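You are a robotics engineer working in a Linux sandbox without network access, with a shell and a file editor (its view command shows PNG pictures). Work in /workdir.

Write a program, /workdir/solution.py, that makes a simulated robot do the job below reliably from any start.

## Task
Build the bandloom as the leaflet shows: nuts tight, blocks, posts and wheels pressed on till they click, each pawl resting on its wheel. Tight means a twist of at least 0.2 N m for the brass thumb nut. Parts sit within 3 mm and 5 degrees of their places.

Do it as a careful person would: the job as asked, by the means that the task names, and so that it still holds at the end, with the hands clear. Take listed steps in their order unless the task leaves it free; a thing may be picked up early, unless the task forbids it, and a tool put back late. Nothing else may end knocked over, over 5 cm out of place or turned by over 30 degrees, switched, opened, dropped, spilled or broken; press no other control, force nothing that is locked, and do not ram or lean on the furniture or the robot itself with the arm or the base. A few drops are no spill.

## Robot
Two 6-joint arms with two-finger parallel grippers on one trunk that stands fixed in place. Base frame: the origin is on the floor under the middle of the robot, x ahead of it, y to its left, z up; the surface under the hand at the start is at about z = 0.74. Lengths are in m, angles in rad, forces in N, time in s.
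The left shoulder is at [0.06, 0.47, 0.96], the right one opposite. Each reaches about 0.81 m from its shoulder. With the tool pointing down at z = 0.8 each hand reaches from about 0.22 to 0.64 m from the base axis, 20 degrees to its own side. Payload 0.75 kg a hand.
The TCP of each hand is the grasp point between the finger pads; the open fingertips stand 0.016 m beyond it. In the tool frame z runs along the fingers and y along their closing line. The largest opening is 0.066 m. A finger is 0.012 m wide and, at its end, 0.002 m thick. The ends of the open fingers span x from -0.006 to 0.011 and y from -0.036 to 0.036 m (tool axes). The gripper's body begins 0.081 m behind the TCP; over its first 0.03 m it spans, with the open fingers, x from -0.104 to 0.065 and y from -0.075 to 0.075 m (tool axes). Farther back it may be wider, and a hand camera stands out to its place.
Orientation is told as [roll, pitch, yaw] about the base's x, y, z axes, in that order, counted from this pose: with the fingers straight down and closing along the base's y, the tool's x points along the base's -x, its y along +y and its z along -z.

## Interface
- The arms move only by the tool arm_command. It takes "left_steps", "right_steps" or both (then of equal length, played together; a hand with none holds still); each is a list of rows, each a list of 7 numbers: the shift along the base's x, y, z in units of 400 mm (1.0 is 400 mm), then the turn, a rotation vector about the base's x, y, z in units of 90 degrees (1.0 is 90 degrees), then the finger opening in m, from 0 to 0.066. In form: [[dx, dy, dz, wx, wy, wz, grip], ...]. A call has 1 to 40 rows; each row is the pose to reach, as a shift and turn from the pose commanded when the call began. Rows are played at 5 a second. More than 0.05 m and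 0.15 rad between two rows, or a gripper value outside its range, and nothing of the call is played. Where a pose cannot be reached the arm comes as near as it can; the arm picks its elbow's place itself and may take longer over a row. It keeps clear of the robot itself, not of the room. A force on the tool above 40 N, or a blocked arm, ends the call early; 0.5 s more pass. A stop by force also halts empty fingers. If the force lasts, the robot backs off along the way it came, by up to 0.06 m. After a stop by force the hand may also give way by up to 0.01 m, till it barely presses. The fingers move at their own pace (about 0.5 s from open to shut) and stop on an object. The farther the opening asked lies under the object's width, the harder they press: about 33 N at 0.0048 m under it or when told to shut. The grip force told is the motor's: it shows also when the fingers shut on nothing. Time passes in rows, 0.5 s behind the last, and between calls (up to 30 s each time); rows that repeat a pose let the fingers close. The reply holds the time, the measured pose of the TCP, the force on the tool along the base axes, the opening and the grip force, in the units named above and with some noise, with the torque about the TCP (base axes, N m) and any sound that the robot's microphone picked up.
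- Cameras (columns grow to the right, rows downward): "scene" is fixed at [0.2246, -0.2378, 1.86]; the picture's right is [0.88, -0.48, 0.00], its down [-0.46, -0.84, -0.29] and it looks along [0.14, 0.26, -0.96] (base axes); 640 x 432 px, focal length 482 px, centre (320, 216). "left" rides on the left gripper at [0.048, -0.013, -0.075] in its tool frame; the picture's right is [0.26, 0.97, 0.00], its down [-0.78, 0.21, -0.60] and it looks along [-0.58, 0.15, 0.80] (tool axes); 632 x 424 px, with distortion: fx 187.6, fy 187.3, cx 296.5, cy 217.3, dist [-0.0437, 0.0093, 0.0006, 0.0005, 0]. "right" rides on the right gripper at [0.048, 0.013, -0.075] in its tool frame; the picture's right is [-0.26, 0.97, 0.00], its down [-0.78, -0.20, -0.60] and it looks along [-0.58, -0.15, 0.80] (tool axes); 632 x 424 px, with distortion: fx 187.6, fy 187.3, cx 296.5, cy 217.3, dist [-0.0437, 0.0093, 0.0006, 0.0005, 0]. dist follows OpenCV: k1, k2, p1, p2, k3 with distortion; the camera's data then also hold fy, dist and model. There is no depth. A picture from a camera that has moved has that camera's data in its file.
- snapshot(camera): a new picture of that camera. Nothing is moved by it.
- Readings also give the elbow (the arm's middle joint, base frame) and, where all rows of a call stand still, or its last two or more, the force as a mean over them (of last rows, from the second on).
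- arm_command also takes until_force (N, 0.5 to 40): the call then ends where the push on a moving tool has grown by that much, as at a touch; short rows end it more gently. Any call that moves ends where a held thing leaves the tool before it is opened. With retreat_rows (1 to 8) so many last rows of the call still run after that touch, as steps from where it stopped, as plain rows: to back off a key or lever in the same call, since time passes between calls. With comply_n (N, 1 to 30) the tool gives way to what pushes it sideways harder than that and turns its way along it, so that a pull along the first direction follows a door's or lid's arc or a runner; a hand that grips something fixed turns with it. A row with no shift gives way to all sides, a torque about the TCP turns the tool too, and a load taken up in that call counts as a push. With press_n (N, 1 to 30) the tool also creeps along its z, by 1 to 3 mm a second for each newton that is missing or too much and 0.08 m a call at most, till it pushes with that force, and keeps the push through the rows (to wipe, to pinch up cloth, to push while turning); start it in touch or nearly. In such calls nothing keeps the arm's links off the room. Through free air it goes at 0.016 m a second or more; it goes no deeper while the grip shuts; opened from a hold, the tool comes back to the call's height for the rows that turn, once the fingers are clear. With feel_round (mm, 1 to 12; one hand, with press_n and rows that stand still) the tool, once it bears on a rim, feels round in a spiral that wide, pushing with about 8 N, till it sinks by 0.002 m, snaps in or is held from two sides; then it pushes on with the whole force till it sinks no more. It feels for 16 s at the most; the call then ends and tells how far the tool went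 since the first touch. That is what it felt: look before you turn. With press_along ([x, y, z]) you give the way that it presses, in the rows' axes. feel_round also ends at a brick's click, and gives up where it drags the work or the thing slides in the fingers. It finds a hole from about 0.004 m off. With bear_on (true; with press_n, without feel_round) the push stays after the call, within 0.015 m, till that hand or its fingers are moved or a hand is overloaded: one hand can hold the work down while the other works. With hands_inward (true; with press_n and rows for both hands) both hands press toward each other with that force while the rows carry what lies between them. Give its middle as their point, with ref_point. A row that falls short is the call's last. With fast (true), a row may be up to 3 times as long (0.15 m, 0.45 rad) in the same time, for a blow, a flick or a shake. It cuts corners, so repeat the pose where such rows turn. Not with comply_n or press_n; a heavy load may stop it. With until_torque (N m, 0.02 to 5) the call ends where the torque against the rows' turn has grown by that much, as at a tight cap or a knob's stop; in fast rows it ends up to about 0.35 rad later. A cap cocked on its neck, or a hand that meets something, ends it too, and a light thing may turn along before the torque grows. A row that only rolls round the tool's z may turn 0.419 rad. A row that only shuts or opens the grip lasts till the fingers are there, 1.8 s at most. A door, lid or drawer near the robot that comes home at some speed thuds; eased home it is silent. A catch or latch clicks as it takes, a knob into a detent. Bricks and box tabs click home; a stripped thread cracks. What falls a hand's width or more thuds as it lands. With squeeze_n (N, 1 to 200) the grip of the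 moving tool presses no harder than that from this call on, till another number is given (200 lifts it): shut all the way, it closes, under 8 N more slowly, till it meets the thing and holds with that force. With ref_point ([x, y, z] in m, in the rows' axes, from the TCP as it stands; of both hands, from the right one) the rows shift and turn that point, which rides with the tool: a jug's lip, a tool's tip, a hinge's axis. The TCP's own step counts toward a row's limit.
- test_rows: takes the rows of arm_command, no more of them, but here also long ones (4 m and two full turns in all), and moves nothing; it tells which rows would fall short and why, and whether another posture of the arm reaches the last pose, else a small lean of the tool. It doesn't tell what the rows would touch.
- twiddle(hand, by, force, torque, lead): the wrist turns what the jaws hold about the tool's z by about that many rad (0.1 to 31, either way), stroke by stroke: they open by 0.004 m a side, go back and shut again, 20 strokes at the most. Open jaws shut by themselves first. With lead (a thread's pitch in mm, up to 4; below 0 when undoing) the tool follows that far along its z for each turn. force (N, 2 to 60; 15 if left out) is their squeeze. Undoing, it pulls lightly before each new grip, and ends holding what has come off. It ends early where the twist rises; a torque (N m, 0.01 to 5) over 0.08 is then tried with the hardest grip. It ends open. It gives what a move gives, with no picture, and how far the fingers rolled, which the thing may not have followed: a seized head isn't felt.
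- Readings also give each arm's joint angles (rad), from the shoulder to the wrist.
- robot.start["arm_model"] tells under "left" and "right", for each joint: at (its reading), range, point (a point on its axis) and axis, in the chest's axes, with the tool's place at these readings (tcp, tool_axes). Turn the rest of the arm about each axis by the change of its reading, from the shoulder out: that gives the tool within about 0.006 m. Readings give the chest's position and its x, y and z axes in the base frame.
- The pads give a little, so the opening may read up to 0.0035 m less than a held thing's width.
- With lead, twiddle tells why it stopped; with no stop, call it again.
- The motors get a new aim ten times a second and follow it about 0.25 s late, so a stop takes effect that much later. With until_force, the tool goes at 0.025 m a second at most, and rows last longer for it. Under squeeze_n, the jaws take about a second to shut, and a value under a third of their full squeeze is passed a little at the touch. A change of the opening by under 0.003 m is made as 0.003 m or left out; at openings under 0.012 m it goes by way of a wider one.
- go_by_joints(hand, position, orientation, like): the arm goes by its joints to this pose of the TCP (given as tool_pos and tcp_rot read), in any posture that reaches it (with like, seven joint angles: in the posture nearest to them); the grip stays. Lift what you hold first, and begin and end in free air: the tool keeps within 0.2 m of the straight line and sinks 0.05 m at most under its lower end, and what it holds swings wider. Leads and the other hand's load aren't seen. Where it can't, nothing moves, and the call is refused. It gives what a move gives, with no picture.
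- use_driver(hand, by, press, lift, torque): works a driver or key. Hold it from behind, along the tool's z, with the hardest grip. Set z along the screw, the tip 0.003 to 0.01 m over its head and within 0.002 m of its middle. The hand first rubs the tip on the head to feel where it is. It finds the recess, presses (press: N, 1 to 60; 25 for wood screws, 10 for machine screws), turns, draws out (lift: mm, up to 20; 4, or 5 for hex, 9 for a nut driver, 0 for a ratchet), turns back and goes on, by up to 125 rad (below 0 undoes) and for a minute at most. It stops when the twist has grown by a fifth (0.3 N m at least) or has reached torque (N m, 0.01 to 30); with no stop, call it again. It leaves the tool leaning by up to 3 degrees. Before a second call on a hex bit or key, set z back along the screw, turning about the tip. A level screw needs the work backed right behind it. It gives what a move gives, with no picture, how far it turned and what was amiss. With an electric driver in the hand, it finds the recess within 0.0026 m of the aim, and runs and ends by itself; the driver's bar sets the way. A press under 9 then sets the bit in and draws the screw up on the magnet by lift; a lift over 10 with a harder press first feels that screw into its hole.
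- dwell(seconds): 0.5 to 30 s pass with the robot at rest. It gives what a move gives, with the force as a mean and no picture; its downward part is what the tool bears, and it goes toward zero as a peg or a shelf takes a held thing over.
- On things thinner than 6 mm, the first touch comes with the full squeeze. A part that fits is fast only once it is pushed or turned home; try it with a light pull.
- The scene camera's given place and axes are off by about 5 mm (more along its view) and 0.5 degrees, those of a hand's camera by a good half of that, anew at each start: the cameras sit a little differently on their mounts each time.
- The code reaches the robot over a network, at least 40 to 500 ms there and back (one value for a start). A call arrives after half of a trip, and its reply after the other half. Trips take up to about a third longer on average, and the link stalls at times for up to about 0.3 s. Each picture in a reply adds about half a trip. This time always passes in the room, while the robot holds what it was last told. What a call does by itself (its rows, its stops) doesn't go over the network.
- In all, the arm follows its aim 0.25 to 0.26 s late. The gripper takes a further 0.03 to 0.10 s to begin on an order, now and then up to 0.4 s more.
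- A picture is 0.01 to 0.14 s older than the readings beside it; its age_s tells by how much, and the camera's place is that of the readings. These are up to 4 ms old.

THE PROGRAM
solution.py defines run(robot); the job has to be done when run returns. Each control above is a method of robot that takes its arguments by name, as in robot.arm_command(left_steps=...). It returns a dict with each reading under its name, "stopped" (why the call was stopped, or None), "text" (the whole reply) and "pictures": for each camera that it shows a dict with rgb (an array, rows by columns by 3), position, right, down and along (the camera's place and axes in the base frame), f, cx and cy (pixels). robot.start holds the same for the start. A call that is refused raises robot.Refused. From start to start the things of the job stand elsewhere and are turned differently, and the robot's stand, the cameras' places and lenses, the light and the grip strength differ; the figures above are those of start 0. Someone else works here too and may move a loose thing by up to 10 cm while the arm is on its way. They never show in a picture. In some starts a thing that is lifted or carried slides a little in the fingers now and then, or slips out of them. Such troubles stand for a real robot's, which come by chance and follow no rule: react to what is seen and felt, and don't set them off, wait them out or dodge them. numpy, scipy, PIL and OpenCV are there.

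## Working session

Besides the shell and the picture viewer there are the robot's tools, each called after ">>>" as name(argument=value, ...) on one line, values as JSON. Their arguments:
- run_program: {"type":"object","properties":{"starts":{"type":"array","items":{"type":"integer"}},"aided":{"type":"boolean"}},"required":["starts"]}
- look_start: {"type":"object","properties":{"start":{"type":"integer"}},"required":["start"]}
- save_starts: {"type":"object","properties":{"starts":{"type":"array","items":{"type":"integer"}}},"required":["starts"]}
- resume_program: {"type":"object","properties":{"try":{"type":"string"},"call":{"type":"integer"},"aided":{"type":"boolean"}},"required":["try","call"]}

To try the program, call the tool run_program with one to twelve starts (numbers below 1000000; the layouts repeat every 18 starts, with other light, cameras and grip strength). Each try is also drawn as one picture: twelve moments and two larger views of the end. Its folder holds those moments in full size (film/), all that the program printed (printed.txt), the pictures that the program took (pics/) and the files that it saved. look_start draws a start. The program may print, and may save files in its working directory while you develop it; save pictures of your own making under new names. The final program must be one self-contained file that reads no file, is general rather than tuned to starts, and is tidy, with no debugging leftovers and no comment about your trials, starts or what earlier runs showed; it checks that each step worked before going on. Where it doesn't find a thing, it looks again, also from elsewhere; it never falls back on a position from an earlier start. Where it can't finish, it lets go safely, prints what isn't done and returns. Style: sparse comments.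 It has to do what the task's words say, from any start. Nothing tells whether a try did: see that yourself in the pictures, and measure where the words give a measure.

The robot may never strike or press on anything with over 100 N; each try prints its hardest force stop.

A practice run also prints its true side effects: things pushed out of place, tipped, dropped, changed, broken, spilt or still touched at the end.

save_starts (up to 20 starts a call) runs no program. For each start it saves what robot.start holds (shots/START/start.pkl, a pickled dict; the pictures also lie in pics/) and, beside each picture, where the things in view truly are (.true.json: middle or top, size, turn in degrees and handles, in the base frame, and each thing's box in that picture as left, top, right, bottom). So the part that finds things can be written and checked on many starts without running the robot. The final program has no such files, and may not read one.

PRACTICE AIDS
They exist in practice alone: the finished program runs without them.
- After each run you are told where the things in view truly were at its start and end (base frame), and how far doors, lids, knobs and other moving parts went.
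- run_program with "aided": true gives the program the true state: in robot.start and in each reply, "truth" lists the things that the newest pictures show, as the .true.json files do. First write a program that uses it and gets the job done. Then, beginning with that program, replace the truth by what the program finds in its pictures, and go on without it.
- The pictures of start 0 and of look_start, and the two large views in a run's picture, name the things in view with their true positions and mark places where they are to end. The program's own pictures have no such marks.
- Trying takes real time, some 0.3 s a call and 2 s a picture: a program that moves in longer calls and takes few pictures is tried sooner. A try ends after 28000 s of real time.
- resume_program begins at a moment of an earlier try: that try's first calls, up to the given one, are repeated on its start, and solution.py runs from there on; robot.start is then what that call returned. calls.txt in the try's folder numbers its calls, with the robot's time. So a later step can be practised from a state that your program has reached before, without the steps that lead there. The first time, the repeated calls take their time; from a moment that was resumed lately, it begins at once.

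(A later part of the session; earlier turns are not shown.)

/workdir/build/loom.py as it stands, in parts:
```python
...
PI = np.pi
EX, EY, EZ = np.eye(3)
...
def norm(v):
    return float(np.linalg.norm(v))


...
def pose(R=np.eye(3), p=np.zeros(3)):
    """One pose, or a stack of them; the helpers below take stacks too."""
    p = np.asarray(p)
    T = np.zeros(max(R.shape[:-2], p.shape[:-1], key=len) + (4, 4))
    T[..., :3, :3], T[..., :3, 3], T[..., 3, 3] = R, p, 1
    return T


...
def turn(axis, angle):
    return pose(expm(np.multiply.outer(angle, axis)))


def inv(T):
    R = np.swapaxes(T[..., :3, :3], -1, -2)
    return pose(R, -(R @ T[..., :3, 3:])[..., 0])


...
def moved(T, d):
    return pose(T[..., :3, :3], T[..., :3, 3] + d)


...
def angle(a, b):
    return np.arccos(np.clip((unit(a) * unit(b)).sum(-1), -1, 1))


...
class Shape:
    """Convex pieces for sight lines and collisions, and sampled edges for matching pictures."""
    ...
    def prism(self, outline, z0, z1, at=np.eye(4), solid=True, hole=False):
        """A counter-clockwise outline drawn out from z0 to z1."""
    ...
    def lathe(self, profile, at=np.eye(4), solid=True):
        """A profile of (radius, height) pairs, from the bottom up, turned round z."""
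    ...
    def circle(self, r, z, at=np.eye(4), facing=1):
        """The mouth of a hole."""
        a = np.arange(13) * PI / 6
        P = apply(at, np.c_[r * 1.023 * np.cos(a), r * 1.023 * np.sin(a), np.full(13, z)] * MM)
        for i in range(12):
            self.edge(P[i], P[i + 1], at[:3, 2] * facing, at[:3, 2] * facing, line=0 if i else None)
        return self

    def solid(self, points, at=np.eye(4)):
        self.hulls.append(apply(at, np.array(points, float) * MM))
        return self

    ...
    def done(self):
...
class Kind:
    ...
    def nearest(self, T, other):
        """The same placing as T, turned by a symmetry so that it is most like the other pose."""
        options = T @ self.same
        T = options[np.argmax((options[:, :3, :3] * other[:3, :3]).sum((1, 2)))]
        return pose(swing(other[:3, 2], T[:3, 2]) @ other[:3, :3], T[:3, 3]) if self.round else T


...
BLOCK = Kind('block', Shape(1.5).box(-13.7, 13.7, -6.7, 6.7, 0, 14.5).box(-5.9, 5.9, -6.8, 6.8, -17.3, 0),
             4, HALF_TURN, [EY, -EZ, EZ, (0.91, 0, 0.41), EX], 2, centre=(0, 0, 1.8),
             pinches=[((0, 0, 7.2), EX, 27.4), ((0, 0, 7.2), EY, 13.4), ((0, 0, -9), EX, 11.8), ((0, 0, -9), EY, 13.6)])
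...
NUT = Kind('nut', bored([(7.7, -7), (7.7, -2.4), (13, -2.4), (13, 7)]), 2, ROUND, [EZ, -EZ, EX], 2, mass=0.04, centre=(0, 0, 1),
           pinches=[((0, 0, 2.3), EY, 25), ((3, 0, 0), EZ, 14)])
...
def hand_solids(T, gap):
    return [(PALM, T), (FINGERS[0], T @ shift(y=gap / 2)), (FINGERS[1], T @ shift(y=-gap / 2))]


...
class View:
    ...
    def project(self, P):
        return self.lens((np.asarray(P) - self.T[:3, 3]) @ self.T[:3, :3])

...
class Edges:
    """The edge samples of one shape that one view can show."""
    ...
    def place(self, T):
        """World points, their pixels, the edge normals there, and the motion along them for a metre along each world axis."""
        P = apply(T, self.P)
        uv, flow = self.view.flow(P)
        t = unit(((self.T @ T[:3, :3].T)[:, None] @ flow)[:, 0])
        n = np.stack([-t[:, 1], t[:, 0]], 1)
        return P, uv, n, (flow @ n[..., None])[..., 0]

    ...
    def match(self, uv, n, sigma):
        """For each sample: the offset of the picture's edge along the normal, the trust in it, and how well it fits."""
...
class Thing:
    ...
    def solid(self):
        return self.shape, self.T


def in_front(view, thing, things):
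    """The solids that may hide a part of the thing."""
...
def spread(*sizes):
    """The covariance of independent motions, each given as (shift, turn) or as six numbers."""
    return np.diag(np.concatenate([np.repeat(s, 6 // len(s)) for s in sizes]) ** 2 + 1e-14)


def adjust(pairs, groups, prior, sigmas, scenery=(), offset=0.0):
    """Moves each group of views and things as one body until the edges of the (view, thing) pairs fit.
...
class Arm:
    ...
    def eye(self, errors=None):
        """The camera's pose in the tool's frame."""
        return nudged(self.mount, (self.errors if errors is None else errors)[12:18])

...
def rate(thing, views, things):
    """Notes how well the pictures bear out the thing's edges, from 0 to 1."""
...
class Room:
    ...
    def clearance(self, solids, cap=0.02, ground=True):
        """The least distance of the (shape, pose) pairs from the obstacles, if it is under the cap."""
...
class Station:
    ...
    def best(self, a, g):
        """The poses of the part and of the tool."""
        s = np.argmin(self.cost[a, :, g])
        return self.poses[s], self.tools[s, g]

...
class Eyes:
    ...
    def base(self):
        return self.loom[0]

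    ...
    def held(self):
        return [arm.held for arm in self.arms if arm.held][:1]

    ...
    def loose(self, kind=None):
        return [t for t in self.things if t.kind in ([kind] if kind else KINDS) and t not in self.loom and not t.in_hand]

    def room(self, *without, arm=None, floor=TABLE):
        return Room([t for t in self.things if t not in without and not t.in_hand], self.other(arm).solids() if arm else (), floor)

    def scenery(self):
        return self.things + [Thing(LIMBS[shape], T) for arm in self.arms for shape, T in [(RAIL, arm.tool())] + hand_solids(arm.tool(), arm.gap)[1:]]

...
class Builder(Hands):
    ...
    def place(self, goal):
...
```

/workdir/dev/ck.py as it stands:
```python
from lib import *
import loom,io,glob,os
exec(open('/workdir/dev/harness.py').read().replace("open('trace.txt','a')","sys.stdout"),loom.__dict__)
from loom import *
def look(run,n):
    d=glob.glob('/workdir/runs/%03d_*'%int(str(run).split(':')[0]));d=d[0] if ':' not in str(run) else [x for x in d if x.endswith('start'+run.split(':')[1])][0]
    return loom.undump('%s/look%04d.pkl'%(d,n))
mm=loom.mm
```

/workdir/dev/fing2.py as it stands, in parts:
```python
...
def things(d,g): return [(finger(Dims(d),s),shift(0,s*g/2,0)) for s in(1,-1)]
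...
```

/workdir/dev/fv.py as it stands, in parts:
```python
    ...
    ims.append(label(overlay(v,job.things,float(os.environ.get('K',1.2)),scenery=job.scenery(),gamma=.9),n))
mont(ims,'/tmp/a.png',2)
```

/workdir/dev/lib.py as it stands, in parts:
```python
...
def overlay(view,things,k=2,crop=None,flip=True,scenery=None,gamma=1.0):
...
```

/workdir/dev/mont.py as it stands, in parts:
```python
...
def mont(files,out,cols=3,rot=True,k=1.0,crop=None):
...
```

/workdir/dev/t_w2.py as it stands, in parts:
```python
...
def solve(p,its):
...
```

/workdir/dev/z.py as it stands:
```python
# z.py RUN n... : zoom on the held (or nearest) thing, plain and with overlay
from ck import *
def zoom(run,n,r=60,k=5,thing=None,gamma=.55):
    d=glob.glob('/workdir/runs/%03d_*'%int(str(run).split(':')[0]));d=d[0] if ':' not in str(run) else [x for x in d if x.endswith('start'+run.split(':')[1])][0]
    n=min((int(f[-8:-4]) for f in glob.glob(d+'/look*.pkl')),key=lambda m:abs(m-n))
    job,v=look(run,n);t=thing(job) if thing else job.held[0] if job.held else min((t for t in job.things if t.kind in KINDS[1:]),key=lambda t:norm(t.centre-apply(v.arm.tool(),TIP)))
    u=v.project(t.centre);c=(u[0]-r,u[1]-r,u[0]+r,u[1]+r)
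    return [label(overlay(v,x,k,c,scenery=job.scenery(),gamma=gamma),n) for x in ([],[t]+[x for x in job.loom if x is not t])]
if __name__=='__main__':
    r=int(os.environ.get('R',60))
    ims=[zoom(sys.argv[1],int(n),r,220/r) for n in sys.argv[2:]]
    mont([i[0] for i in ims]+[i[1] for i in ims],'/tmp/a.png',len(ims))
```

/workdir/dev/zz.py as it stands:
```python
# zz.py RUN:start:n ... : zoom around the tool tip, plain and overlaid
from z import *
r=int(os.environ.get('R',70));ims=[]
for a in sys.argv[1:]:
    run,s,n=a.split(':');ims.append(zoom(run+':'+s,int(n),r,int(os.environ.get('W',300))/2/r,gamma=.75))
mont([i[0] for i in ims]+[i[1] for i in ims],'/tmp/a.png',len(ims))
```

```bash
cd /workdir/dev; cat > t_n2.py <<'E'
from ds import *
from ck import look
def looks(run,kind,pat):
    for d in sorted(glob.glob('/workdir/runs/%03d_*'%run)):
        s=d.split('start')[1];k=None
        if s=='1': continue
        for l in open(d+'/trace.txt'):
            w=l.split()
            if len(w)>2 and w[1]=='plan': k=w[2]
            if k==kind and len(w)>2 and w[1] in pat:
                try: yield s,int(w[0][1:-1]),w[1],look('%d:%s'%(run,s),int(w[0][1:-1]))
                except FileNotFoundError: pass
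if __name__=='__main__':
  last=None
  for s,n,w,(job,v) in looks(39,'block',('hold',)):
    t=job.held[0];g=min(job.steps[4],key=lambda g:norm((job.base.T@g.T-t.T)[:3,3]));o=(inv(job.base.T)@t.T-g.T)[:3,3]
    if norm(o)<.025 and (s,id(g) and tuple(g.T[:2,3]))!=last:
        last=(s,tuple(g.T[:2,3]));T=job.base.T@BLOCK.nearest(g.T,inv(job.base.T)@t.T)@inv(v.arm.hold);room=job.room()
        print(s,n,'gap %.0f'%(v.arm.gap*1e3),'closed clear',mm([room.clearance(hand_solids(moved(T,h*EZ),v.arm.gap)[1:],.01,False) for h in (0,.004,.008)]),'tilt %.2f'%angle(T[:3,2],-EZ))
E
python t_n2.py
cat > t_n3.py <<'E'
from t_n2 import *
N=int(sys.argv[1])
names='valley tip half z0 hole boss'.split();p0=np.array([12.3,13.4,1.2,-2.4,3.3,7.7])
def model(p):
    valley,tip,half,z0,hole,boss=p;s=Shape(1.5);s.count=lambda L:max(1,int(round((L+.13)/1.5)))
    O=(np.array([(valley,-half),(tip,0),(valley,half)])@np.swapaxes(turn(EZ,np.arange(N)*2*PI/N)[:,:2,:2],1,2))
    for o in [*O,O[:,::2].reshape(-1,2)]: s.solid([(x,y,z) for x,y in o for z in (z0,7)])
    return s.prism(O.reshape(-1,2),z0,7,solid=False).lathe([(boss,-7),(boss,z0)]).circle(hole,7).circle(hole,-7,facing=-1).done()
def edges(view,shape,T,others,covers):
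    e=Edges(view,shape,T,others,covers);e.i=np.argmin(((e.P[:,None]-shape.P)**2).sum(2)+((e.T[:,None]-shape.T)**2).sum(2),1) if len(e) else [];return e
data=[]
for s,n,w,(job,v) in looks(39,'nut',('seen','hold')):
    t=job.held[0] if job.held else min(job.loose(NUT),key=lambda t:norm(t.centre-v.T[:3,3]))
    if t.kind is NUT and t.fit>.45 and (job.held or abs(t.T[2,3]-.756)<.002 and t.T[2,2]>.99):
        if not job.held: t.T=pose(np.eye(3),np.r_[t.T[:2,3],job.things[0].T[2,3]+.007])
        v.maps={};data.append([t,v,[x for x in job.scenery() if x is not t and norm(x.centre-t.centre)<.2],t.T])
data=[d for d in data if not d[0].in_hand]+[d for d in data if d[0].in_hand][::2]
print(len(data),sum(not d[0].in_hand for d in data))
def prior(t): return spread((.003,.05)) if t.in_hand else spread((.002,.002,.0001,.004,.004,.05))
p=p0
for it in range(8):
    S=model(p);dS=[(model(p+1e-3*e).P-S.P)/1e-3 for e in np.eye(len(p))];H=np.eye(len(p))*1.;b=np.zeros(len(p));fits=[]
    for t,v,rest,_ in data:
        t.shape=S;best=[]
        for a in np.arange(5 if it%4==0 else 1)*2*PI/N/5:
            u=copy.copy(t);u.T=t.T@turn(EZ,a);adjust([(v,u)],[[u]],prior(t),(2,1.5,1.2,1,1),rest);best.append((rate(u,[v],rest),u.T))
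        f,t.T=max(best,key=lambda x:x[0]);fits.append(f)
        e=edges(v,S,t.T,in_front(v,t,rest),not t.in_hand);P,uv,n,G=e.place(t.T);r,w,_=e.match(uv,n,1.2)
        J=np.c_[np.array([((d[e.i]@t.T[:3,:3].T)*G).sum(1) for d in dS]).T,G,np.cross(P-t.centre,G)];h=(J.T*w)@J;g=J.T@(w*r);k=len(p);h[k:,k:]+=np.linalg.inv(prior(t))*.3
        H+=h[:k,:k]-h[:k,k:]@np.linalg.solve(h[k:,k:],h[k:,:k]);b+=g[:k]-h[:k,k:]@np.linalg.solve(h[k:,k:],g[k:])
    p=p+1.4*np.linalg.solve(H+6*np.eye(len(p)),b)
    if it in(0,3,7): print(it,'%.3f'%np.mean(fits),p.round(2),'z shift in hand',mm(np.mean([(t.T-T)[:3,3]@v.T[:3,2] for t,v,_,T in data if t.in_hand])),flush=True)
mont([overlay(v,[t],4,(v.project(t.centre)[0]-45,v.project(t.centre)[1]-45,v.project(t.centre)[0]+45,v.project(t.centre)[1]+45),scenery=th,gamma=.7) for t,v,th,_ in data[3::6][:5]],'/tmp/a.png',5)
E
time python t_n3.py 18
```

```text
46 19Traceback (most recent call last):
  File "/workdir/dev/t_n2.py", line 19, in <module>
    print(s,n,'gap %.0f'%(v.arm.gap*1e3),'closed clear',mm([room.clearance(hand_solids(moved(T,h*EZ),v.arm.gap)[1:],.01,False) for h in (0,.004,.008)]),'tilt %.2f'%angle(T[:3,2],-EZ))
                                                        ^^
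NameError: name 'mm' is not defined. Did you mean: 'MM'?
Traceback (most recent call last):
  File "/workdir/dev/t_n3.py", line 32, in <module>
    if it in(0,3,7): print(it,'%.3f'%np.mean(fits),p.round(2),'z shift in hand',mm(np.mean([(t.T-T)[:3,3]@v.T[:3,2] for t,v,_,T in data if t.in_hand])),flush=True)
                                                                                ^^
NameError: name 'mm' is not defined. Did you mean: 'MM'?

real	0m2.962s
user	0m3.147s
sys	0m0.128s
```

View /tmp/a.png

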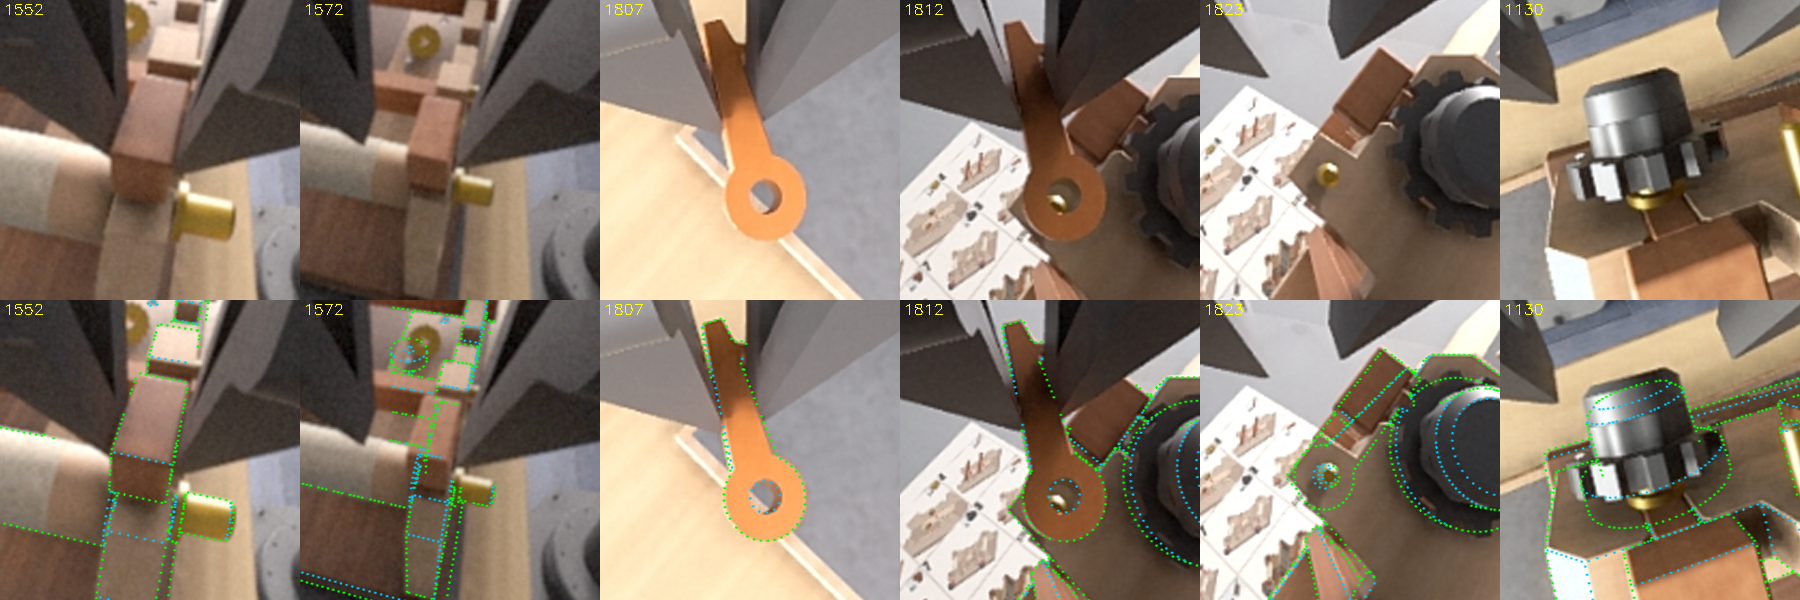

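```bash
cd /workdir/dev; sed -i 's/^from ck import look/from ck import look,mm/' t_n2.py; python t_n2.py; python t_n3.py 18 && echo drawn
```

```text
0 810 gap 13 closed clear 1.2 3.8 7.5 tilt 0.05
0 861 gap 13 closed clear 3.1 6.1 9.1 tilt 0.53
0 939 gap 13 closed clear 2.4 6.0 9.4 tilt 0.10
0 989 gap 13 closed clear 1.8 4.9 8.5 tilt 0.04
2 1398 gap 13 closed clear 1.3 4.0 7.7 tilt 0.08
2 1466 gap 13 closed clear 3.9 7.5 10.0 tilt 0.51
2 1527 gap 13 closed clear 3.5 6.9 10.0 tilt 0.08
2 1651 gap 13 closed clear 3.1 6.6 10.0 tilt 0.28
3 672 gap 13 closed clear 4.8 7.9 10.0 tilt 0.55
3 718 gap 13 closed clear 2.5 5.3 7.8 tilt 0.34
3 768 gap 13 closed clear 0.1 3.2 6.9 tilt 0.09
3 828 gap 13 closed clear 1.8 5.4 8.9 tilt 0.07
4 1200 gap 13 closed clear 0.8 4.7 8.2 tilt 0.07
4 1249 gap 13 closed clear 2.6 5.9 8.1 tilt 0.20
4 1301 gap 13 closed clear 4.7 8.5 10.0 tilt 0.01
4 1351 gap 13 closed clear 1.1 4.5 8.0 tilt 0.06
5 1147 gap 13 closed clear 1.5 5.1 8.8 tilt 0.07
5 1202 gap 13 closed clear 1.6 5.0 8.4 tilt 0.56
5 1251 gap 13 closed clear 1.7 5.2 8.7 tilt 0.09
5 1297 gap 13 closed clear -0.1 1.0 3.2 tilt 0.04
46 19
0 0.595 [12.33 13.26  1.23 -1.84  3.35  7.55] z shift in hand -2.2
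3 0.626 [12.28 13.07  1.67 -0.86  3.37  7.32] z shift in hand -3.8
7 0.632 [12.31 12.91  1.69 -0.8   3.36  7.26] z shift in hand -4.1
drawn
```

View /tmp/a.png

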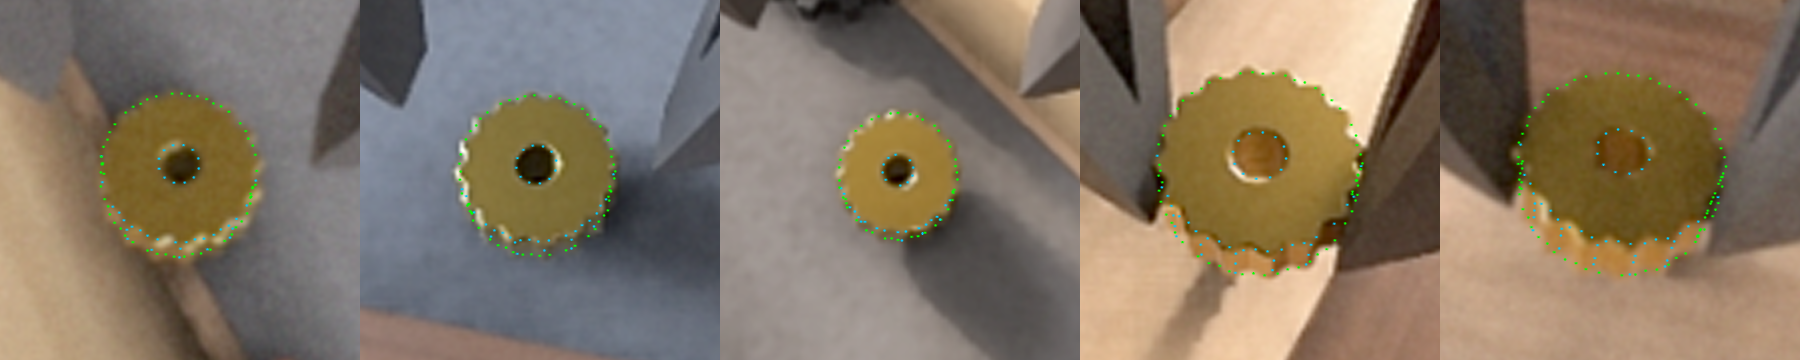

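```bash
cd /workdir/dev; sed -i 's/p0=np.array(\[12.3,13.4,1.2,-2.4,3.3,7.7\])/p0=np.array([12.1,13.3,1.5,-1,3.3,7.3])/' t_n3.py; for n in 16 22 20; do python t_n3.py $n | tail -1; done
```

```text
7 0.681 [12.04 13.22  2.06 -1.37  3.37  7.37] z shift in hand -2.7
7 0.631 [12.41 12.83  1.26 -0.94  3.36  7.22] z shift in hand -4.0
7 0.634 [12.39 12.83  1.35 -1.13  3.36  7.25] z shift in hand -3.6
```

```bash
cd /workdir; grep -h -B3 "fingers missed" runs/039_start[03]/trace.txt | grep -E "close|seen" | cut -c1-120; grep -h -A0 "close right pawl" runs/039_start3/trace.txt | tail -3 | cut -c1-120; grep -B3 "not where" runs/039_start[34]/trace.txt | grep seen | cut -c1-130; cd dev; R=50 python zz.py 39:0:888 39:3:946 39:3:960 39:3:1092 39:4:1395 39:4:1459
```

```text
[887]   seen 0.2 0.5 -0.1 0.8 8.9 -1.1 fit 0.68
[893]   close right block miss -0.0 -1.0 -26.0 -0.7 -14.1 -11.2 gap 0.0 11.8 25.6
[951]   close left pawl miss 9.5 1.8 -8.0 -7.5 17.7 -5.3 gap 0.0 12.0 21.2
[965]   close left pawl miss 10.5 1.1 -12.3 -14.9 19.7 -13.6 gap 0.0 12.0 20.6
[977]   close left pawl miss 10.6 -0.0 -7.8 -5.1 17.7 -9.9 gap 0.0 12.0 21.5
[1003]   close right pawl miss 0.2 0.1 0.5 -2.9 -0.7 -2.6 gap 15.9 17.2 26.9
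--
[1054]   close right pawl miss 0.4 0.1 0.1 -2.6 2.9 -3.0 gap 15.9 17.2 26.9
runs/039_start3/trace.txt-[1092]   seen -0.4 -1.7 0.3 -12.3 -9.8 -77.0 fit 0.37
runs/039_start4/trace.txt-[1395]   seen 1.5 1.7 -0.1 41.1 -25.9 5.8 fit 0.36
runs/039_start4/trace.txt-[1459]   seen -0.5 -2.0 0.3 -65.5 19.4 -9.8 fit 0.38
```

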